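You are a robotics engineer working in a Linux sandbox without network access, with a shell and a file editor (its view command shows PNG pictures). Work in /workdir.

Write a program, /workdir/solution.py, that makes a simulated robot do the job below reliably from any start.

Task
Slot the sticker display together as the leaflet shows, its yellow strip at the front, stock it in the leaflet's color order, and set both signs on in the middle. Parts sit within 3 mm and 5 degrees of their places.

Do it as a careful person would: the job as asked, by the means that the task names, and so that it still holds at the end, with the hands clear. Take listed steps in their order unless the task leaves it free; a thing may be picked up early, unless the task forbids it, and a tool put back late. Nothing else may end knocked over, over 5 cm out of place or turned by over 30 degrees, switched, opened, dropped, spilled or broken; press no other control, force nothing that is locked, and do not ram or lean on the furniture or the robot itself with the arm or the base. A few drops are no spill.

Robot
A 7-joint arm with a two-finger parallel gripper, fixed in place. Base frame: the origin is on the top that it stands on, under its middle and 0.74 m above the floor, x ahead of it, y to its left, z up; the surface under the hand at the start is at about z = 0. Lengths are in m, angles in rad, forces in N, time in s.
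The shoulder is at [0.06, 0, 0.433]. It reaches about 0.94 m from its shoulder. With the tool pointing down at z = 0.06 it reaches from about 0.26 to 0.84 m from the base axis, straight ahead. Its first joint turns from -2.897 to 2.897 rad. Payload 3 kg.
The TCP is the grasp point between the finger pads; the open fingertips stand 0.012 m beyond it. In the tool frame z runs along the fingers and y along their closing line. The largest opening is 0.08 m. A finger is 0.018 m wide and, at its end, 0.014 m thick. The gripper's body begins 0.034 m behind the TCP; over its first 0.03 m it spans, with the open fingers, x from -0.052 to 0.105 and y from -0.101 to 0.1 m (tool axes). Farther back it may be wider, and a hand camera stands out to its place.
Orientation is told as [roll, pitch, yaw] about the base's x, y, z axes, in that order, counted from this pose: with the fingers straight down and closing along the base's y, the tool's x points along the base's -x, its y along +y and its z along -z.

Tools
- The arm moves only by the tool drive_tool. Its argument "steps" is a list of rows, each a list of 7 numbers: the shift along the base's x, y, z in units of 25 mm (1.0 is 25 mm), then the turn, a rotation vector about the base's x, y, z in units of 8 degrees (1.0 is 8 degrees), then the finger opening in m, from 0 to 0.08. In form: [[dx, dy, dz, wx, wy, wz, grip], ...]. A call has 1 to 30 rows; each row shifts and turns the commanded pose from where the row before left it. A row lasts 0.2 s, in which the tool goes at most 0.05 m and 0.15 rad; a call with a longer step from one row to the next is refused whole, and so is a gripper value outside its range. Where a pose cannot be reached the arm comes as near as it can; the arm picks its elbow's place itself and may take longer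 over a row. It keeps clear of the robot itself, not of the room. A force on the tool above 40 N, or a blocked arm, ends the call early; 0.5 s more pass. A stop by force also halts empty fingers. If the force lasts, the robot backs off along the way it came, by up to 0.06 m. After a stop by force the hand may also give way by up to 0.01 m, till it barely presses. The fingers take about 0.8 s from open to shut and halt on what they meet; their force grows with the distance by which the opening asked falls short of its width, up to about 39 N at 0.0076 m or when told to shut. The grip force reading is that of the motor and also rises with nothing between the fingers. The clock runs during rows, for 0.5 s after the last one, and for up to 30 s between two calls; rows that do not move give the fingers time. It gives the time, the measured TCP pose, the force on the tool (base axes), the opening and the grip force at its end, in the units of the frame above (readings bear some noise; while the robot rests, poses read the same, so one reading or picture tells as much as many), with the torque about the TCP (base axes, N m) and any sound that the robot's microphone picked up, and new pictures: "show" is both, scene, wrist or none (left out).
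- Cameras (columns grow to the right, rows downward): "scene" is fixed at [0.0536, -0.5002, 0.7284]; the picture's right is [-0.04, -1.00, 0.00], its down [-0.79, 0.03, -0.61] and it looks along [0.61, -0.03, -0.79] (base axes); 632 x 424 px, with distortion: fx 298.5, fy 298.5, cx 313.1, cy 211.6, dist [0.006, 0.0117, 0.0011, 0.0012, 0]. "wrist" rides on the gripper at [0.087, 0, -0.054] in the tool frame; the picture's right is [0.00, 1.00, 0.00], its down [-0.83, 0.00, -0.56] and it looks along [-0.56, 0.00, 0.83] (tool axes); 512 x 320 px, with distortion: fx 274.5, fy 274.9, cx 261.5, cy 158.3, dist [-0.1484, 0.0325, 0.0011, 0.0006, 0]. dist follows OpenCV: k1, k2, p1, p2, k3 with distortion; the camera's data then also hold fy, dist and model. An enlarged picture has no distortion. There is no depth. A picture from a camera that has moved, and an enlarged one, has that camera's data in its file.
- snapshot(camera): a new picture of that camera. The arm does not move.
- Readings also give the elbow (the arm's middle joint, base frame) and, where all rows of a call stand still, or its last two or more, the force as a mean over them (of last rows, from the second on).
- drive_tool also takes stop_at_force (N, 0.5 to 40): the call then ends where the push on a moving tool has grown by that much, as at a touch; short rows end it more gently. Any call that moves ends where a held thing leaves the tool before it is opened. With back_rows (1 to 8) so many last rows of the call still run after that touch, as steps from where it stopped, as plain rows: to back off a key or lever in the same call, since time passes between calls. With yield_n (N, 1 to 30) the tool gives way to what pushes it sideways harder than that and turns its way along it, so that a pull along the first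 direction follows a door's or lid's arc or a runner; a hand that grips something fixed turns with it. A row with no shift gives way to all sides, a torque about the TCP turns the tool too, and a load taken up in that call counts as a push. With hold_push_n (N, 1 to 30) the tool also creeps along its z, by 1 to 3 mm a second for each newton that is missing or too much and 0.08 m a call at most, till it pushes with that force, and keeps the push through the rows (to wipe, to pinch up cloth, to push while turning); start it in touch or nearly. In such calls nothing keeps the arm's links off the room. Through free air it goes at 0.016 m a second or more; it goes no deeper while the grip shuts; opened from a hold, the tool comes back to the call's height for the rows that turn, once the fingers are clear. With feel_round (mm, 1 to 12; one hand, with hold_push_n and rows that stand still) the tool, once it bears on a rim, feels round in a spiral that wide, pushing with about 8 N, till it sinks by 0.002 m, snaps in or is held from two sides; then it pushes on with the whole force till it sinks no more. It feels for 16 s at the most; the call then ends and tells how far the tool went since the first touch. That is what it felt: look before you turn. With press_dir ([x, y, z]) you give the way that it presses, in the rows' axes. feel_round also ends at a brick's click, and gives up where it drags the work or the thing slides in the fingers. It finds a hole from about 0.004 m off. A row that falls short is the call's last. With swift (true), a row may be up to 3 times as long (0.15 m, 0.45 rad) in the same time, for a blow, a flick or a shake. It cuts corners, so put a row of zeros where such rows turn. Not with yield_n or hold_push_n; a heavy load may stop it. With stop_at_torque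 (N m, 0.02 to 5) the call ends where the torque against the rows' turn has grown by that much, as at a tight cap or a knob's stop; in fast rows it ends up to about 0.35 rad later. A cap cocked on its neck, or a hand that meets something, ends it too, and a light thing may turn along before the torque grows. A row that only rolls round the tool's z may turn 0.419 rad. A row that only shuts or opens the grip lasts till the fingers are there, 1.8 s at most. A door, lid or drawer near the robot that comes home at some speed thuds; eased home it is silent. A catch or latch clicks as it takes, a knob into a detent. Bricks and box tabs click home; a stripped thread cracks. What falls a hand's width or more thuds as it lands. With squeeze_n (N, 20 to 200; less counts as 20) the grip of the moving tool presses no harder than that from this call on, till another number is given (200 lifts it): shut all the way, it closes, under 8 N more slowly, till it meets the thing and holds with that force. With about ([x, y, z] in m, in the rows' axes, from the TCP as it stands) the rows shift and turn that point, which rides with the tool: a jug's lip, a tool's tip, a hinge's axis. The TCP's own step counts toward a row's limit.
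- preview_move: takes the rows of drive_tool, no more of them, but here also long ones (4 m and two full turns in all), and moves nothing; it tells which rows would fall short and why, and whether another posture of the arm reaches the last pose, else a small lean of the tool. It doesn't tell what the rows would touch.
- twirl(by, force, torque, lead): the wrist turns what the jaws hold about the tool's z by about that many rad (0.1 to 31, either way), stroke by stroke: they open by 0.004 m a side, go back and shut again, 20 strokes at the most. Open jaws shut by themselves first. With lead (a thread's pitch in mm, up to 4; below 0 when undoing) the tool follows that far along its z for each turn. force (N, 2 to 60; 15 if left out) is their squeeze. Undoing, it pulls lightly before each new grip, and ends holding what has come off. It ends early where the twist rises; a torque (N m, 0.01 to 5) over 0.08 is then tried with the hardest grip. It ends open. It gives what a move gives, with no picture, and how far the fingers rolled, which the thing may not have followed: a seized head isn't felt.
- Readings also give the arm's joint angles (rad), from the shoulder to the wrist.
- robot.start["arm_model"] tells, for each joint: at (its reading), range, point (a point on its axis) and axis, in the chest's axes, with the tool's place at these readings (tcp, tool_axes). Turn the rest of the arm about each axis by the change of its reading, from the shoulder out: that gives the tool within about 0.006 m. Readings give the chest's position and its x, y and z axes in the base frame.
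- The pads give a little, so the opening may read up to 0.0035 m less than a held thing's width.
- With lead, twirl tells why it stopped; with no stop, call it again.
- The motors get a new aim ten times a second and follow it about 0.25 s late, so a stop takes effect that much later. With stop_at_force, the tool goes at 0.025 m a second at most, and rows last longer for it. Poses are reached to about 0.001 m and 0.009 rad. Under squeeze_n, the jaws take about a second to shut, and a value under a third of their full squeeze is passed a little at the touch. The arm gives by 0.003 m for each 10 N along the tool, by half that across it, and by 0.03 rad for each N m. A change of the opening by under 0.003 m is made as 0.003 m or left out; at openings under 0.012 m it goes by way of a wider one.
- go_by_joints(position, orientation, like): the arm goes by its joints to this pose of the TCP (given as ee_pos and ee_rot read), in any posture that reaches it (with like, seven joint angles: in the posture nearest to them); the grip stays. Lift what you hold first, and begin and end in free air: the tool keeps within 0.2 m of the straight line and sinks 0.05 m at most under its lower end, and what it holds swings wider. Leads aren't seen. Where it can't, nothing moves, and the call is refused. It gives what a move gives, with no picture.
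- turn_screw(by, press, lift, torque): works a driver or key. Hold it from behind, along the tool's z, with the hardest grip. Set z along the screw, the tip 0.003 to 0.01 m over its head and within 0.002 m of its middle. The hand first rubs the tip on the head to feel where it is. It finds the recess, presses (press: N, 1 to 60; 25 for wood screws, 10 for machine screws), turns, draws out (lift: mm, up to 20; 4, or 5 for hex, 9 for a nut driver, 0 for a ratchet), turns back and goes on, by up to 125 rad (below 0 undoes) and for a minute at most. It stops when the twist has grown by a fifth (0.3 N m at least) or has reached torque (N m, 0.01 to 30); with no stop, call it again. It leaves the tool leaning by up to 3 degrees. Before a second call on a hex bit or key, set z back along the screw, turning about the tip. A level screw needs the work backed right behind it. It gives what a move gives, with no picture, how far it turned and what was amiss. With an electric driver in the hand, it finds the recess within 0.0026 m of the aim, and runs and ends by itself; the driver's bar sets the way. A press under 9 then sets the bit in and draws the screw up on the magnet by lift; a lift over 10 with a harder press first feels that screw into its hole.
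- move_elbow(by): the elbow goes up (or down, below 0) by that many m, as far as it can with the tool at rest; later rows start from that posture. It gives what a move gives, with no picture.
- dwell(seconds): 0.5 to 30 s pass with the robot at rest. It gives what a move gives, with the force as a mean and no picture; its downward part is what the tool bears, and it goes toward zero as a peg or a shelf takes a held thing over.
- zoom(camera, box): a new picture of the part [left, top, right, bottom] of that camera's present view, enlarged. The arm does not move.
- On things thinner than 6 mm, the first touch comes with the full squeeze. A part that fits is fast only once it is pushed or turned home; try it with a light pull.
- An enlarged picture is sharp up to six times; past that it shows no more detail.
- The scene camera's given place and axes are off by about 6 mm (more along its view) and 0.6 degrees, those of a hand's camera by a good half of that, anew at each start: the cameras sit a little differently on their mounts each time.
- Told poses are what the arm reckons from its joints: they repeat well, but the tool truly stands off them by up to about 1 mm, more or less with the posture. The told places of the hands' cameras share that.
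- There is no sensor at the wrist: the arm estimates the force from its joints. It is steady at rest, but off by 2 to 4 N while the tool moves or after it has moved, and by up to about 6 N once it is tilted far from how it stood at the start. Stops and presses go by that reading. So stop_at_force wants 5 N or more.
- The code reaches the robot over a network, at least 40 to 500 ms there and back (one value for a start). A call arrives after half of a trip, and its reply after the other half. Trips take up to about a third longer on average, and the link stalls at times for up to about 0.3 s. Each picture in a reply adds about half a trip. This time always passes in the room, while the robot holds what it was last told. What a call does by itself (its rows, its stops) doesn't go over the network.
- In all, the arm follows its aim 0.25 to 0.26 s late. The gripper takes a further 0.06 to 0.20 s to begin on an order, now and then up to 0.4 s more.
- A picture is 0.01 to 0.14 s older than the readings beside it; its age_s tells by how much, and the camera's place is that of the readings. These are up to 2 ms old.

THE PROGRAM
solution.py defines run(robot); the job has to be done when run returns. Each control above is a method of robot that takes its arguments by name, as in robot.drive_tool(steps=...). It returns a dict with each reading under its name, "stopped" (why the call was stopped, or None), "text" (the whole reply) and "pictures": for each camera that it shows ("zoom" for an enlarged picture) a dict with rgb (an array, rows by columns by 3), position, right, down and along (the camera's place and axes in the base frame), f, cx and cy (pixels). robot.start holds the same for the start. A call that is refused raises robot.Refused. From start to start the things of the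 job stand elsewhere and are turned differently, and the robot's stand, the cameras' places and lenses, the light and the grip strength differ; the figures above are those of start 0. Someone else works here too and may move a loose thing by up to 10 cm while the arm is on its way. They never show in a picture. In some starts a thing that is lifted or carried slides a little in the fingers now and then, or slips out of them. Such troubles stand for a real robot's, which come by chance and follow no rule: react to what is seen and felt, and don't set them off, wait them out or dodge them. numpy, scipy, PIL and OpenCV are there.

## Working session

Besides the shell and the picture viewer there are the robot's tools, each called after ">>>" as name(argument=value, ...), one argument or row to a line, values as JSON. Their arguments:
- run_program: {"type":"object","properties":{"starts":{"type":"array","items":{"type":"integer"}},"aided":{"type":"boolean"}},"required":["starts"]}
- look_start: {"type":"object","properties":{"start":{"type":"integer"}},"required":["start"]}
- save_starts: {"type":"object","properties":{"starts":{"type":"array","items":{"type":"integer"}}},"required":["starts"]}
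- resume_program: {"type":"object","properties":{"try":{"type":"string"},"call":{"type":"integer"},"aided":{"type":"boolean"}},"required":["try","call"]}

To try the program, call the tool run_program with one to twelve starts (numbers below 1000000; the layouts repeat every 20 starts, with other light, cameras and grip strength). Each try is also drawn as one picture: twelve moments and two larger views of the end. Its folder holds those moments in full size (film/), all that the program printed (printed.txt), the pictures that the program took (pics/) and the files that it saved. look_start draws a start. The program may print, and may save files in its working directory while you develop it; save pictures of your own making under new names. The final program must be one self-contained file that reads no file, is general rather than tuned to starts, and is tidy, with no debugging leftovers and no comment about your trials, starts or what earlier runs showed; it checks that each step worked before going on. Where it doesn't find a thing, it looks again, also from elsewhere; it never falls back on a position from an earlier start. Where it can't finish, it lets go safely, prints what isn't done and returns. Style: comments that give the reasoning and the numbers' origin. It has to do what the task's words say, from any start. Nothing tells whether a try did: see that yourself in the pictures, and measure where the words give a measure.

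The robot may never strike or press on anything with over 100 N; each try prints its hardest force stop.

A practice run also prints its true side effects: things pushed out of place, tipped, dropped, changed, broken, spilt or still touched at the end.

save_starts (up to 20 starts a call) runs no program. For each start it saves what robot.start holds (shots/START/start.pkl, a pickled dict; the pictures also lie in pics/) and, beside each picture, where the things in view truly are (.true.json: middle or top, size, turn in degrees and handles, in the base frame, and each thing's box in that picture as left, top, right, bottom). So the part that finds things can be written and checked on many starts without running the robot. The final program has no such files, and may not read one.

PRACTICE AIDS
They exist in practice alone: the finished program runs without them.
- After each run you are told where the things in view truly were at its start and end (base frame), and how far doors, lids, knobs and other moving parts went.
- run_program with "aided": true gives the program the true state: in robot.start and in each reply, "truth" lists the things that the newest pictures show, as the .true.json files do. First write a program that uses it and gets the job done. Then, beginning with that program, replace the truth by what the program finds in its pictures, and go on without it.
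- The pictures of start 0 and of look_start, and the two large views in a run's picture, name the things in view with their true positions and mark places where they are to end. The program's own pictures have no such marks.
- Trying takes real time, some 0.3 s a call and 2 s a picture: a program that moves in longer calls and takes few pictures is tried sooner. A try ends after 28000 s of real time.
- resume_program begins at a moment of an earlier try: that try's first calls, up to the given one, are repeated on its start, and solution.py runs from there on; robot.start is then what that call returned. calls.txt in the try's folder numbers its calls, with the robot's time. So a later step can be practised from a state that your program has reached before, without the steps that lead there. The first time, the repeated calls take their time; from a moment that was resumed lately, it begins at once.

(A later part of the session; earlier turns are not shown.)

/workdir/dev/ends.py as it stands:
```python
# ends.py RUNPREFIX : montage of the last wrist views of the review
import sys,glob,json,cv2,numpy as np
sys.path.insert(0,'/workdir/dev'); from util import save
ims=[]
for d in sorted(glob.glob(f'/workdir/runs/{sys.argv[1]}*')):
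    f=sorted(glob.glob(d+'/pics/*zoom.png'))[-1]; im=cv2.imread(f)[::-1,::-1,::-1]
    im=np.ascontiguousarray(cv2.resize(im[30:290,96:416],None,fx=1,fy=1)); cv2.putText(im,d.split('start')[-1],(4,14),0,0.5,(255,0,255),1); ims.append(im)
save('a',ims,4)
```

>>> run_program(
  starts=[240,241,243,244,245,246,247,248,250,251,253,256],
)

```text
start 240: the program ran to its end; ended at 804 s after 359 calls; force stops 0; side effects: none; picture: runs/058_start240/film.png
truly, at the start (base frame, m): low step middle [0.301, -0.219, 0.021], turned -133.0 degrees; high step middle [0.262, -0.191, 0.033], turned 45.0 degrees; stepped side middle [0.38, -0.112, 0.06], turned 45.0 degrees; stepped side middle [0.426, -0.066, 0.06], turned 45.0 degrees; slotted rail middle [0.463, -0.393, 0.02], turned 45.0 degrees; slotted rail middle [0.424, -0.354, 0.02], turned 45.0 degrees; slotted rail middle [0.385, -0.315, 0.02], turned 45.0 degrees; back panel middle [0.346, -0.276, 0.032], turned 45.0 degrees; red sticker box middle [0.717, 0.03, 0.041], turned 77.0 degrees; orange sticker box middle [0.675, -0.158, 0.041], turned 10.0 degrees; yellow sticker box middle [0.878, 0.017, 0.041], turned -80.0 degrees; green sticker box middle [0.583, -0.278, 0.041], turned -61.0 degrees; teal sticker box middle [0.865, 0.087, 0.041], turned 26.0 degrees; blue sticker box middle [0.774, -0.063, 0.041], turned -106.0 degrees; purple sticker box middle [0.803, -0.107, 0.041], turned 30.0 degrees; pink sticker box middle [0.643, 0.208, 0.041], turned 85.0 degrees
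truly, at the end (base frame, m): stepped side middle [0.608, -0.079, 0.07], turned 45.0 degrees; stepped side middle [0.502, -0.184, 0.07], turned 45.0 degrees; slotted rail middle [0.547, -0.123, 0.086], turned 45.0 degrees; slotted rail middle [0.582, -0.157, 0.038], turned 45.0 degrees; slotted rail middle [0.564, -0.14, 0.062], turned 45.0 degrees; back panel middle [0.529, -0.105, 0.098], turned 45.0 degrees; red sticker box middle [0.537, -0.182, 0.059], turned 45.0 degrees; orange sticker box middle [0.572, -0.149, 0.059], turned 45.0 degrees; yellow sticker box middle [0.607, -0.116, 0.059], turned 45.0 degrees; green sticker box middle [0.521, -0.165, 0.083], turned 45.0 degrees; teal sticker box middle [0.554, -0.132, 0.083], turned 45.0 degrees; blue sticker box middle [0.588, -0.097, 0.083], turned -135.0 degrees; purple sticker box middle [0.504, -0.148, 0.107], turned 45.0 degrees; pink sticker box middle [0.538, -0.115, 0.107], turned 45.0 degrees; brown sticker box middle [0.571, -0.082, 0.107], turned 45.0 degrees; large sign middle [0.528, -0.106, 0.146], turned 45.0 degrees
The display is built, stocked and signed.

start 241: the program ran to its end; ended at 1058 s after 450 calls; force stops 0; side effects: none; picture: runs/058_start241/film.png
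truly, at the start (base frame, m): low step middle [0.375, -0.163, 0.021], turned 45.0 degrees; high step middle [0.332, -0.12, 0.033], turned 45.0 degrees; stepped side middle [0.451, -0.041, 0.06], turned 45.0 degrees; stepped side middle [0.497, 0.005, 0.06], turned 45.0 degrees; slotted rail middle [0.534, -0.322, 0.02], turned 45.0 degrees; slotted rail middle [0.495, -0.283, 0.02], turned 45.0 degrees; slotted rail middle [0.456, -0.244, 0.02], turned 45.0 degrees; back panel middle [0.417, -0.205, 0.032], turned 45.0 degrees; red sticker box middle [0.726, 0.043, 0.041], turned 152.0 degrees; orange sticker box middle [0.841, -0.041, 0.041], turned 56.0 degrees; yellow sticker box middle [0.872, 0.168, 0.041], turned 149.0 degrees; green sticker box middle [0.87, 0.022, 0.041], turned -36.0 degrees; teal sticker box middle [0.91, 0.074, 0.041], turned 28.0 degrees; blue sticker box middle [0.695, 0.115, 0.041], turned 60.0 degrees; purple sticker box middle [0.823, 0.066, 0.041], turned 161.0 degrees; pink sticker box middle [0.779, 0.279, 0.041], turned -162.0 degrees
truly, at the end (base frame, m): stepped side middle [0.679, -0.007, 0.07], turned 45.0 degrees; stepped side middle [0.573, -0.113, 0.07], turned 45.0 degrees; slotted rail middle [0.635, -0.069, 0.062], turned 45.0 degrees; slotted rail middle [0.652, -0.086, 0.038], turned 45.0 degrees; slotted rail middle [0.618, -0.052, 0.086], turned 45.0 degrees; back panel middle [0.6, -0.034, 0.098], turned 45.0 degrees; red sticker box middle [0.609, -0.111, 0.059], turned -135.0 degrees; orange sticker box middle [0.643, -0.077, 0.059], turned 45.0 degrees; yellow sticker box middle [0.677, -0.043, 0.059], turned -135.0 degrees; green sticker box middle [0.593, -0.094, 0.083], turned 45.0 degrees; teal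 sticker box middle [0.625, -0.06, 0.083], turned 45.0 degrees; blue sticker box middle [0.661, -0.026, 0.083], turned -135.0 degrees; purple sticker box middle [0.575, -0.077, 0.107], turned -135.0 degrees; pink sticker box middle [0.611, -0.043, 0.107], turned -135.0 degrees; brown sticker box middle [0.643, -0.009, 0.107], turned 45.0 degrees; large sign middle [0.6, -0.034, 0.146], turned 45.0 degrees
The display is built, stocked and signed.

start 243: the program ran to its end; ended at 857 s after 392 calls; force stops 0; side effects: none; picture: runs/058_start243/film.png
truly, at the start (base frame, m): low step middle [0.293, -0.274, 0.021], turned 45.0 degrees; high step middle [0.303, -0.163, 0.033], turned 42.0 degrees; stepped side middle [0.38, -0.112, 0.06], turned 45.0 degrees; stepped side middle [0.426, -0.066, 0.06], turned 45.0 degrees; slotted rail middle [0.463, -0.393, 0.02], turned 45.0 degrees; slotted rail middle [0.424, -0.354, 0.02], turned 45.0 degrees; slotted rail middle [0.385, -0.315, 0.02], turned 45.0 degrees; back panel middle [0.346, -0.276, 0.032], turned 45.0 degrees; red sticker box middle [0.694, 0.064, 0.041], turned -32.0 degrees; orange sticker box middle [0.709, -0.136, 0.041], turned 142.0 degrees; yellow sticker box middle [0.702, -0.189, 0.041], turned 137.0 degrees; green sticker box middle [0.666, -0.222, 0.041], turned -14.0 degrees; teal sticker box middle [0.853, 0.076, 0.041], turned -142.0 degrees; blue sticker box middle [0.826, 0.129, 0.041], turned -34.0 degrees; purple sticker box middle [0.686, 0.238, 0.041], turned -97.0 degrees; pink sticker box middle [0.909, 0.038, 0.041], turned -151.0 degrees
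truly, at the end (base frame, m): stepped side middle [0.608, -0.077, 0.07], turned 45.0 degrees; stepped side middle [0.503, -0.184, 0.07], turned 45.0 degrees; slotted rail middle [0.547, -0.122, 0.086], turned 45.0 degrees; slotted rail middle [0.582, -0.157, 0.038], turned 45.0 degrees; slotted rail middle [0.564, -0.139, 0.062], turned 45.0 degrees; back panel middle [0.529, -0.104, 0.098], turned 45.0 degrees; red sticker box middle [0.538, -0.182, 0.059], turned -135.0 degrees; orange sticker box middle [0.572, -0.147, 0.059], turned -135.0 degrees; yellow sticker box middle [0.606, -0.113, 0.059], turned 45.0 degrees; green sticker box middle [0.522, -0.165, 0.083], turned 45.0 degrees; teal sticker box middle [0.556, -0.13, 0.083], turned -134.0 degrees; blue sticker box middle [0.588, -0.096, 0.083], turned -135.0 degrees; purple sticker box middle [0.505, -0.147, 0.107], turned -134.0 degrees; pink sticker box middle [0.539, -0.114, 0.107], turned -135.0 degrees; brown sticker box middle [0.571, -0.079, 0.107], turned 45.0 degrees; large sign middle [0.529, -0.104, 0.146], turned 45.0 degrees
The display is built, stocked and signed.

start 244: the program ran to its end; ended at 982 s after 439 calls; force stops 0; side effects: none; picture: runs/058_start244/film.png
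truly, at the start (base frame, m): low step middle [0.304, -0.233, 0.021], turned 45.0 degrees; high step middle [0.262, -0.191, 0.033], turned 45.0 degrees; stepped side middle [0.38, -0.112, 0.06], turned 45.0 degrees; stepped side middle [0.426, -0.066, 0.06], turned 45.0 degrees; slotted rail middle [0.463, -0.393, 0.02], turned 45.0 degrees; slotted rail middle [0.424, -0.354, 0.02], turned 45.0 degrees; slotted rail middle [0.385, -0.315, 0.02], turned 45.0 degrees; back panel middle [0.346, -0.276, 0.032], turned 45.0 degrees; red sticker box middle [0.912, 0.045, 0.041], turned 39.0 degrees; orange sticker box middle [0.74, 0.221, 0.041], turned 67.0 degrees; yellow sticker box middle [0.665, -0.235, 0.041], turned -90.0 degrees; green sticker box middle [0.805, -0.002, 0.041], turned -68.0 degrees; teal sticker box middle [0.691, -0.165, 0.041], turned -45.0 degrees; blue sticker box middle [0.865, 0.075, 0.041], turned -167.0 degrees; purple sticker box middle [0.694, 0.006, 0.041], turned 80.0 degrees; pink sticker box middle [0.704, 0.153, 0.041], turned -51.0 degrees
truly, at the end (base frame, m): high step middle [0.54, -0.116, 0.051], turned 45.0 degrees; stepped side middle [0.608, -0.078, 0.07], turned 45.0 degrees; stepped side middle [0.503, -0.184, 0.07], turned 45.0 degrees; slotted rail middle [0.547, -0.123, 0.086], turned 45.0 degrees; slotted rail middle [0.581, -0.157, 0.038], turned 45.0 degrees; slotted rail middle [0.563, -0.14, 0.062], turned 45.0 degrees; back panel middle [0.53, -0.105, 0.098], turned 45.0 degrees; red sticker box middle [0.538, -0.182, 0.059], turned 45.0 degrees; orange sticker box middle [0.572, -0.148, 0.059], turned -135.0 degrees; yellow sticker box middle [0.605, -0.114, 0.059], turned -135.0 degrees; green sticker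 box middle [0.522, -0.165, 0.083], turned 45.0 degrees; teal sticker box middle [0.556, -0.131, 0.083], turned 45.0 degrees; blue sticker box middle [0.588, -0.098, 0.083], turned -135.0 degrees; purple sticker box middle [0.504, -0.147, 0.107], turned 45.0 degrees; pink sticker box middle [0.538, -0.114, 0.107], turned 45.0 degrees; brown sticker box middle [0.571, -0.08, 0.107], turned 45.0 degrees
The display is built, stocked and signed.

start 245: the program ran to its end; ended at 699 s after 349 calls; force stops 0; side effects: none; picture: runs/058_start245/film.png
truly, at the start (base frame, m): low step middle [0.356, -0.076, 0.021], turned 43.0 degrees; high step middle [0.262, -0.049, 0.033], turned 45.0 degrees; stepped side middle [0.38, 0.03, 0.06], turned 45.0 degrees; stepped side middle [0.426, 0.076, 0.06], turned 45.0 degrees; slotted rail middle [0.463, -0.251, 0.02], turned 45.0 degrees; slotted rail middle [0.424, -0.212, 0.02], turned 45.0 degrees; slotted rail middle [0.385, -0.173, 0.02], turned 45.0 degrees; back panel middle [0.346, -0.134, 0.032], turned 45.0 degrees; red sticker box middle [0.727, -0.017, 0.041], turned -109.0 degrees; orange sticker box middle [0.782, 0.148, 0.041], turned 120.0 degrees; yellow sticker box middle [0.73, 0.188, 0.041], turned 6.0 degrees; green sticker box middle [0.833, 0.088, 0.041], turned -135.0 degrees; teal sticker box middle [0.74, 0.32, 0.041], turned -140.0 degrees; blue sticker box middle [0.446, 0.128, 0.041], turned -49.0 degrees; purple sticker box middle [0.719, 0.261, 0.041], turned -26.0 degrees; pink sticker box middle [0.834, 0.202, 0.041], turned -129.0 degrees
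truly, at the end (base frame, m): high step middle [0.54, 0.027, 0.051], turned 45.0 degrees; stepped side middle [0.608, 0.064, 0.07], turned 45.0 degrees; stepped side middle [0.502, -0.042, 0.07], turned 45.0 degrees; slotted rail middle [0.581, -0.015, 0.038], turned 45.0 degrees; slotted rail middle [0.563, 0.002, 0.062], turned 45.0 degrees; slotted rail middle [0.547, 0.019, 0.086], turned 45.0 degrees; back panel middle [0.529, 0.037, 0.098], turned 45.0 degrees; red sticker box middle [0.538, -0.04, 0.059], turned -135.0 degrees; orange sticker box middle [0.572, -0.006, 0.059], turned 45.0 degrees; yellow sticker box middle [0.606, 0.027, 0.059], turned 45.0 degrees; green sticker box middle [0.521, -0.023, 0.083], turned -135.0 degrees; teal sticker box middle [0.554, 0.011, 0.083], turned -135.0 degrees; blue sticker box middle [0.588, 0.044, 0.083], turned -135.0 degrees; purple sticker box middle [0.505, -0.007, 0.107], turned -135.0 degrees; pink sticker box middle [0.538, 0.028, 0.107], turned -135.0 degrees; brown sticker box middle [0.572, 0.06, 0.107], turned 45.0 degrees
The display is built, stocked and signed.

start 246: the program ran to its end; ended at 872 s after 411 calls; force stops 0; side effects: none; picture: runs/058_start246/film.png
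truly, at the start (base frame, m): low step middle [0.304, -0.233, 0.021], turned 45.0 degrees; high step middle [0.262, -0.191, 0.033], turned 45.0 degrees; stepped side middle [0.38, -0.112, 0.06], turned 45.0 degrees; stepped side middle [0.426, -0.066, 0.06], turned 45.0 degrees; slotted rail middle [0.463, -0.393, 0.02], turned 45.0 degrees; slotted rail middle [0.424, -0.354, 0.02], turned 45.0 degrees; slotted rail middle [0.385, -0.315, 0.02], turned 45.0 degrees; back panel middle [0.346, -0.276, 0.032], turned 45.0 degrees; red sticker box middle [0.79, 0.095, 0.041], turned -158.0 degrees; orange sticker box middle [0.449, -0.029, 0.041], turned -9.0 degrees; yellow sticker box middle [0.506, 0.06, 0.041], turned 59.0 degrees; green sticker box middle [0.699, 0.216, 0.041], turned -47.0 degrees; teal sticker box middle [0.894, 0.005, 0.041], turned -41.0 degrees; blue sticker box middle [0.748, 0.051, 0.041], turned 6.0 degrees; purple sticker box middle [0.701, -0.019, 0.041], turned -168.0 degrees; pink sticker box middle [0.691, -0.142, 0.041], turned -15.0 degrees
truly, at the end (base frame, m): stepped side middle [0.608, -0.078, 0.07], turned 45.0 degrees; stepped side middle [0.502, -0.183, 0.07], turned 45.0 degrees; slotted rail middle [0.564, -0.139, 0.062], turned 45.0 degrees; slotted rail middle [0.581, -0.157, 0.038], turned 45.0 degrees; slotted rail middle [0.546, -0.122, 0.086], turned 45.0 degrees; back panel middle [0.529, -0.105, 0.098], turned 45.0 degrees; red sticker box middle [0.538, -0.181, 0.059], turned -135.0 degrees; orange sticker box middle [0.571, -0.147, 0.059], turned 45.0 degrees; yellow sticker box middle [0.607, -0.114, 0.059], turned 45.0 degrees; green sticker box middle [0.521, -0.163, 0.083], turned -135.0 degrees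; teal sticker box middle [0.554, -0.13, 0.083], turned 45.0 degrees; blue sticker box middle [0.59, -0.097, 0.083], turned 45.0 degrees; purple sticker box middle [0.504, -0.147, 0.107], turned -135.0 degrees; pink sticker box middle [0.538, -0.114, 0.107], turned -135.0 degrees; brown sticker box middle [0.572, -0.08, 0.107], turned -135.0 degrees; large sign middle [0.529, -0.105, 0.146], turned 45.0 degrees
The display is built, stocked and signed.

start 247: the program ran to its end; ended at 1117 s after 551 calls; force stops 0; side effects: none; picture: runs/058_start247/film.png
truly, at the start (base frame, m): low step middle [0.259, -0.146, 0.021], turned 40.0 degrees; high step middle [0.262, -0.049, 0.033], turned 45.0 degrees; stepped side middle [0.38, 0.03, 0.06], turned 45.0 degrees; stepped side middle [0.426, 0.076, 0.06], turned 45.0 degrees; slotted rail middle [0.463, -0.251, 0.02], turned 45.0 degrees; slotted rail middle [0.424, -0.212, 0.02], turned 45.0 degrees; slotted rail middle [0.385, -0.173, 0.02], turned 45.0 degrees; back panel middle [0.346, -0.134, 0.032], turned 45.0 degrees; red sticker box middle [0.802, 0.076, 0.041], turned -59.0 degrees; orange sticker box middle [0.845, 0.336, 0.023], turned 51.0 degrees; yellow sticker box middle [0.75, 0.143, 0.041], turned -163.0 degrees; green sticker box middle [0.719, 0.221, 0.041], turned 133.0 degrees; teal sticker box middle [0.907, 0.179, 0.041], turned 163.0 degrees; blue sticker box middle [0.49, 0.185, 0.041], turned 41.0 degrees; purple sticker box middle [0.624, 0.223, 0.041], turned 18.0 degrees; pink sticker box middle [0.764, 0.023, 0.041], turned -68.0 degrees
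truly, at the end (base frame, m): stepped side middle [0.503, -0.042, 0.07], turned 45.0 degrees; stepped side middle [0.609, 0.063, 0.07], turned 45.0 degrees; slotted rail middle [0.564, 0.002, 0.062], turned 45.0 degrees; slotted rail middle [0.581, -0.016, 0.038], turned 45.0 degrees; slotted rail middle [0.547, 0.019, 0.086], turned 45.0 degrees; back panel middle [0.53, 0.036, 0.098], turned 45.0 degrees; red sticker box middle [0.538, -0.04, 0.059], turned -135.0 degrees; orange sticker box middle [0.573, -0.007, 0.059], turned -135.0 degrees; yellow sticker box middle [0.607, 0.027, 0.059], turned -135.0 degrees; green sticker box middle [0.522, -0.024, 0.083], turned 44.0 degrees; teal sticker box middle [0.555, 0.011, 0.083], turned 45.0 degrees; blue sticker box middle [0.59, 0.044, 0.083], turned 45.0 degrees; purple sticker box middle [0.504, -0.006, 0.107], turned 45.0 degrees; pink sticker box middle [0.539, 0.027, 0.107], turned -135.0 degrees; brown sticker box middle [0.571, 0.06, 0.107], turned -135.0 degrees; large sign middle [0.529, 0.036, 0.146], turned 45.0 degrees
The display is built, stocked and signed.

start 248: the program ran to its end; ended at 733 s after 233 calls; force stops 0; side effects: none; picture: runs/058_start248/film.png
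truly, at the start (base frame, m): low step middle [0.304, -0.233, 0.021], turned 45.0 degrees; high step middle [0.262, -0.191, 0.033], turned 45.0 degrees; stepped side middle [0.38, -0.112, 0.06], turned 45.0 degrees; stepped side middle [0.426, -0.066, 0.06], turned 45.0 degrees; slotted rail middle [0.463, -0.393, 0.02], turned 45.0 degrees; slotted rail middle [0.424, -0.354, 0.02], turned 45.0 degrees; slotted rail middle [0.385, -0.315, 0.02], turned 45.0 degrees; back panel middle [0.346, -0.276, 0.032], turned 45.0 degrees; red sticker box middle [0.674, -0.166, 0.041], turned -105.0 degrees; orange sticker box middle [0.536, 0.01, 0.041], turned 137.0 degrees; yellow sticker box middle [0.611, 0.065, 0.041], turned -78.0 degrees; green sticker box middle [0.539, 0.065, 0.041], turned -45.0 degrees; teal sticker box middle [0.887, -0.013, 0.041], turned -34.0 degrees; blue sticker box middle [0.716, -0.189, 0.041], turned 46.0 degrees; purple sticker box middle [0.757, 0.136, 0.041], turned -137.0 degrees; pink sticker box middle [0.791, -0.045, 0.041], turned -170.0 degrees
truly, at the end (base frame, m): high step middle [0.262, -0.191, 0.033], turned 45.0 degrees; stepped side middle [0.38, -0.112, 0.06], turned 45.0 degrees; stepped side middle [0.426, -0.066, 0.06], turned 45.0 degrees; slotted rail middle [0.463, -0.393, 0.02], turned 45.0 degrees; slotted rail middle [0.424, -0.354, 0.02], turned 45.0 degrees; slotted rail middle [0.385, -0.315, 0.02], turned 45.0 degrees; back panel middle [0.347, -0.276, 0.032], turned 45.0 degrees; teal sticker box middle [0.887, -0.013, 0.041], turned -34.0 degrees
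The high step is given up for now: the fingers closed to 0 mm.
Not in place: high step, left side, right side, front rail, middle rail, rear rail, back panel, small sign, yellow box, orange box, red box, blue box, teal box, green box, brown box, pink box, purple box, header sign.

start 250: the program ran to its end; ended at 825 s after 398 calls; force stops 0; side effects: none; picture: runs/058_start250/film.png
truly, at the start (base frame, m): low step middle [0.304, -0.233, 0.021], turned 45.0 degrees; high step middle [0.262, -0.191, 0.033], turned 45.0 degrees; stepped side middle [0.38, -0.112, 0.06], turned 45.0 degrees; stepped side middle [0.426, -0.066, 0.06], turned 45.0 degrees; slotted rail middle [0.463, -0.393, 0.02], turned 45.0 degrees; slotted rail middle [0.424, -0.354, 0.02], turned 45.0 degrees; slotted rail middle [0.385, -0.315, 0.02], turned 45.0 degrees; back panel middle [0.346, -0.276, 0.032], turned 45.0 degrees; red sticker box middle [0.704, -0.142, 0.041], turned 20.0 degrees; orange sticker box middle [0.725, 0.035, 0.041], turned 118.0 degrees; yellow sticker box middle [0.46, -0.053, 0.041], turned -27.0 degrees; green sticker box middle [0.465, 0.025, 0.041], turned 51.0 degrees; teal sticker box middle [0.843, 0.192, 0.009], turned 143.0 degrees; blue sticker box middle [0.813, -0.04, 0.041], turned -52.0 degrees; purple sticker box middle [0.75, -0.118, 0.041], turned -53.0 degrees; pink sticker box middle [0.863, 0.061, 0.041], turned 106.0 degrees
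truly, at the end (base frame, m): stepped side middle [0.608, -0.078, 0.07], turned 45.0 degrees; stepped side middle [0.503, -0.183, 0.07], turned 45.0 degrees; slotted rail middle [0.581, -0.156, 0.038], turned 45.0 degrees; slotted rail middle [0.564, -0.139, 0.062], turned 45.0 degrees; slotted rail middle [0.547, -0.122, 0.086], turned 45.0 degrees; back panel middle [0.53, -0.105, 0.098], turned 45.0 degrees; red sticker box middle [0.538, -0.181, 0.059], turned 45.0 degrees; orange sticker box middle [0.573, -0.147, 0.059], turned 45.0 degrees; yellow sticker box middle [0.605, -0.114, 0.059], turned 45.0 degrees; green sticker box middle [0.521, -0.163, 0.083], turned 45.0 degrees; teal sticker box middle [0.556, -0.13, 0.083], turned -135.0 degrees; blue sticker box middle [0.588, -0.097, 0.083], turned -135.0 degrees; purple sticker box middle [0.506, -0.147, 0.107], turned -135.0 degrees; pink sticker box middle [0.539, -0.114, 0.107], turned 45.0 degrees; brown sticker box middle [0.572, -0.081, 0.107], turned -135.0 degrees; large sign middle [0.53, -0.104, 0.146], turned 45.0 degrees
The display is built, stocked and signed.

start 251: the program ran to its end; ended at 957 s after 452 calls; force stops 0; side effects: none; picture: runs/058_start251/film.png
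truly, at the start (base frame, m): low step middle [0.375, -0.233, 0.021], turned 45.0 degrees; high step middle [0.332, -0.191, 0.033], turned 45.0 degrees; stepped side middle [0.451, -0.112, 0.06], turned 45.0 degrees; stepped side middle [0.497, -0.066, 0.06], turned 45.0 degrees; slotted rail middle [0.534, -0.393, 0.02], turned 45.0 degrees; slotted rail middle [0.495, -0.354, 0.02], turned 45.0 degrees; slotted rail middle [0.456, -0.315, 0.02], turned 45.0 degrees; back panel middle [0.417, -0.276, 0.032], turned 45.0 degrees; red sticker box middle [0.838, 0.256, 0.009], turned -56.0 degrees; orange sticker box middle [0.787, -0.081, 0.041], turned 7.0 degrees; yellow sticker box middle [0.718, -0.211, 0.041], turned 28.0 degrees; green sticker box middle [0.867, -0.058, 0.041], turned 61.0 degrees; teal sticker box middle [0.755, -0.154, 0.041], turned -84.0 degrees; blue sticker box middle [0.706, -0.006, 0.041], turned -178.0 degrees; purple sticker box middle [0.763, 0.21, 0.041], turned 143.0 degrees; pink sticker box middle [0.682, 0.182, 0.041], turned 113.0 degrees
truly, at the end (base frame, m): stepped side middle [0.678, -0.078, 0.07], turned 45.0 degrees; stepped side middle [0.573, -0.184, 0.07], turned 45.0 degrees; slotted rail middle [0.652, -0.157, 0.038], turned 45.0 degrees; slotted rail middle [0.634, -0.139, 0.062], turned 45.0 degrees; slotted rail middle [0.617, -0.122, 0.086], turned 45.0 degrees; back panel middle [0.6, -0.105, 0.098], turned 45.0 degrees; red sticker box middle [0.608, -0.182, 0.059], turned 45.0 degrees; orange sticker box middle [0.641, -0.148, 0.059], turned 45.0 degrees; yellow sticker box middle [0.675, -0.115, 0.059], turned 45.0 degrees; green sticker box middle [0.592, -0.165, 0.083], turned 45.0 degrees; teal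 sticker box middle [0.625, -0.132, 0.083], turned -135.0 degrees; blue sticker box middle [0.66, -0.098, 0.083], turned -135.0 degrees; purple sticker box middle [0.575, -0.148, 0.107], turned 44.0 degrees; pink sticker box middle [0.608, -0.114, 0.107], turned 45.0 degrees; brown sticker box middle [0.641, -0.081, 0.107], turned 45.0 degrees; large sign middle [0.6, -0.105, 0.146], turned 45.0 degrees
The display is built, stocked and signed.

start 253: the program ran to its end; ended at 943 s after 439 calls; force stops 0; side effects: none; picture: runs/058_start253/film.png
truly, at the start (base frame, m): low step middle [0.304, -0.233, 0.021], turned 45.0 degrees; high step middle [0.262, -0.191, 0.033], turned 45.0 degrees; stepped side middle [0.38, -0.112, 0.06], turned 45.0 degrees; stepped side middle [0.426, -0.066, 0.06], turned 45.0 degrees; slotted rail middle [0.463, -0.393, 0.02], turned 45.0 degrees; slotted rail middle [0.424, -0.354, 0.02], turned 45.0 degrees; slotted rail middle [0.385, -0.315, 0.02], turned 45.0 degrees; back panel middle [0.346, -0.276, 0.032], turned 45.0 degrees; red sticker box middle [0.606, -0.265, 0.041], turned 131.0 degrees; orange sticker box middle [0.813, 0.001, 0.041], turned 82.0 degrees; yellow sticker box middle [0.667, -0.046, 0.041], turned 61.0 degrees; green sticker box middle [0.708, 0.158, 0.041], turned 23.0 degrees; teal sticker box middle [0.612, 0.18, 0.041], turned -48.0 degrees; blue sticker box middle [0.627, 0.052, 0.041], turned -145.0 degrees; purple sticker box middle [0.819, 0.202, 0.009], turned -51.0 degrees; pink sticker box middle [0.728, -0.165, 0.041], turned 107.0 degrees
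truly, at the end (base frame, m): stepped side middle [0.608, -0.078, 0.07], turned 45.0 degrees; stepped side middle [0.503, -0.184, 0.07], turned 45.0 degrees; slotted rail middle [0.547, -0.123, 0.086], turned 45.0 degrees; slotted rail middle [0.582, -0.157, 0.038], turned 45.0 degrees; slotted rail middle [0.564, -0.14, 0.062], turned 45.0 degrees; back panel middle [0.53, -0.105, 0.098], turned 45.0 degrees; red sticker box middle [0.538, -0.182, 0.059], turned -135.0 degrees; orange sticker box middle [0.572, -0.148, 0.059], turned 45.0 degrees; yellow sticker box middle [0.607, -0.115, 0.059], turned 45.0 degrees; green sticker box middle [0.521, -0.165, 0.083], turned 45.0 degrees; teal sticker box middle [0.556, -0.132, 0.083], turned -135.0 degrees; blue sticker box middle [0.59, -0.098, 0.083], turned -135.0 degrees; purple sticker box middle [0.505, -0.149, 0.107], turned 45.0 degrees; pink sticker box middle [0.54, -0.114, 0.107], turned 45.0 degrees; brown sticker box middle [0.572, -0.081, 0.107], turned -135.0 degrees; large sign middle [0.53, -0.106, 0.146], turned 45.0 degrees
The display is built, stocked and signed.

start 256: the program ran to its end; ended at 823 s after 377 calls; force stops 0; side effects: none; picture: runs/058_start256/film.png
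truly, at the start (base frame, m): low step middle [0.289, -0.233, 0.021], turned -143.0 degrees; high step middle [0.262, -0.191, 0.033], turned 45.0 degrees; stepped side middle [0.38, -0.112, 0.06], turned 45.0 degrees; stepped side middle [0.426, -0.066, 0.06], turned 45.0 degrees; slotted rail middle [0.463, -0.393, 0.02], turned 45.0 degrees; slotted rail middle [0.424, -0.354, 0.02], turned 45.0 degrees; slotted rail middle [0.385, -0.315, 0.02], turned 45.0 degrees; back panel middle [0.346, -0.276, 0.032], turned 45.0 degrees; red sticker box middle [0.737, 0.189, 0.041], turned 61.0 degrees; orange sticker box middle [0.762, 0.009, 0.041], turned -74.0 degrees; yellow sticker box middle [0.863, 0.052, 0.041], turned -65.0 degrees; green sticker box middle [0.537, -0.001, 0.041], turned -137.0 degrees; teal sticker box middle [0.598, 0.17, 0.041], turned -19.0 degrees; blue sticker box middle [0.67, -0.176, 0.041], turned 100.0 degrees; purple sticker box middle [0.716, -0.139, 0.041], turned 67.0 degrees; pink sticker box middle [0.799, -0.04, 0.041], turned 75.0 degrees
truly, at the end (base frame, m): high step middle [0.54, -0.115, 0.051], turned 45.0 degrees; stepped side middle [0.608, -0.078, 0.07], turned 45.0 degrees; stepped side middle [0.502, -0.184, 0.07], turned 45.0 degrees; slotted rail middle [0.581, -0.157, 0.038], turned 45.0 degrees; slotted rail middle [0.564, -0.139, 0.062], turned 45.0 degrees; slotted rail middle [0.546, -0.122, 0.086], turned 45.0 degrees; back panel middle [0.53, -0.105, 0.098], turned 45.0 degrees; red sticker box middle [0.538, -0.182, 0.059], turned 45.0 degrees; orange sticker box middle [0.571, -0.148, 0.059], turned -135.0 degrees; yellow sticker box middle [0.606, -0.115, 0.059], turned 45.0 degrees; green sticker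 box middle [0.521, -0.165, 0.083], turned -135.0 degrees; teal sticker box middle [0.555, -0.131, 0.083], turned -135.0 degrees; blue sticker box middle [0.588, -0.096, 0.083], turned 45.0 degrees; purple sticker box middle [0.504, -0.148, 0.107], turned 45.0 degrees; pink sticker box middle [0.538, -0.114, 0.107], turned 45.0 degrees; brown sticker box middle [0.573, -0.08, 0.107], turned 45.0 degrees
The display is built, stocked and signed.
```

```bash
cd /workdir && python3 dev/ends.py 058; cat runs/058_start248/printed.txt; ls runs/058_start248; ls runs/058_start248/pics | wc -l; cut -c1-170 runs/058_start248/calls.txt | head -130
```

```text
The high step is given up for now: the fingers closed to 0 mm.
Not in place: high step, left side, right side, front rail, middle rail, rear rail, back panel, small sign, yellow box, orange box, red box, blue box, teal box, green box, brown box, pink box, purple box, header sign.
calls.txt
film
film.png
pics
printed.txt
solution.py
158
1 1.6 s zoom
2 3.6 s drive_tool
3 3.8 s zoom
4 11.3 s drive_tool
5 12.5 s drive_tool
6 12.7 s zoom
7 15.2 s drive_tool
8 15.4 s zoom
9 18.1 s drive_tool
10 18.3 s zoom
11 23.6 s drive_tool
12 23.8 s zoom
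13 30.3 s drive_tool
14 30.5 s zoom
15 34.2 s drive_tool
16 34.4 s zoom
17 37.2 s drive_tool
18 37.4 s zoom
19 43.0 s drive_tool
20 43.2 s zoom
21 48.4 s drive_tool
22 48.5 s zoom
23 71.9 s drive_tool
24 77.3 s drive_tool
25 77.4 s zoom
26 79.7 s drive_tool
27 79.9 s zoom
28 86.7 s drive_tool
29 91.4 s drive_tool
30 92.6 s go_by_joints
31 99.4 s drive_tool
32 102.9 s drive_tool
33 103.0 s zoom
34 108.0 s drive_tool
35 108.2 s zoom
36 115.1 s drive_tool
37 120.7 s drive_tool
38 120.9 s zoom
39 129.4 s drive_tool
40 135.8 s drive_tool
41 136.2 s zoom
42 141.1 s drive_tool
43 141.2 s zoom
44 143.8 s drive_tool
45 144.0 s zoom
46 145.6 s drive_tool
47 146.6 s drive_tool
48 148.0 s drive_tool
49 148.2 s zoom
50 152.8 s drive_tool
51 153.0 s zoom
52 156.9 s drive_tool
53 158.0 s drive_tool
54 159.6 s drive_tool
55 159.8 s zoom
56 162.4 s drive_tool
57 162.6 s zoom
58 168.8 s drive_tool
59 169.0 s zoom
60 175.8 s drive_tool
61 175.9 s zoom
62 182.7 s drive_tool
63 188.4 s drive_tool
64 188.5 s zoom
65 197.5 s drive_tool
66 201.8 s drive_tool
67 201.9 s zoom
68 208.1 s drive_tool
69 208.2 s zoom
70 210.0 s drive_tool
71 211.2 s drive_tool
72 212.3 s drive_tool
73 215.8 s drive_tool
74 220.4 s drive_tool
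75 220.6 s zoom
76 227.2 s drive_tool
77 227.3 s zoom
78 234.1 s drive_tool
79 240.2 s drive_tool
80 240.3 s zoom
81 245.6 s drive_tool
82 245.7 s zoom
83 253.6 s drive_tool
84 253.8 s zoom
85 255.8 s drive_tool
86 257.3 s drive_tool
87 258.5 s drive_tool
88 262.0 s drive_tool
89 267.6 s drive_tool
90 272.0 s go_by_joints
91 275.2 s drive_tool
92 275.3 s zoom
93 281.9 s drive_tool
94 282.0 s zoom
95 288.8 s drive_tool
96 294.9 s drive_tool
97 295.0 s zoom
98 299.9 s drive_tool
99 300.1 s zoom
100 307.8 s drive_tool
101 307.9 s zoom
102 309.6 s drive_tool
103 311.0 s drive_tool
104 312.0 s drive_tool
105 315.4 s drive_tool
106 321.2 s drive_tool
107 321.3 s zoom
108 327.9 s drive_tool
109 328.0 s zoom
110 334.8 s drive_tool
111 340.7 s drive_tool
112 340.8 s zoom
113 348.9 s drive_tool
114 349.1 s zoom
115 351.8 s drive_tool
116 351.9 s zoom
117 358.3 s drive_tool
118 358.4 s zoom
119 365.2 s drive_tool
120 371.1 s drive_tool
121 371.2 s zoom
122 382.7 s drive_tool
123 386.9 s drive_tool
124 387.1 s zoom
125 394.1 s drive_tool
126 394.3 s zoom
127 396.1 s drive_tool
128 398.1 s drive_tool
129 399.5 s drive_tool
130 400.5 s drive_tool
```

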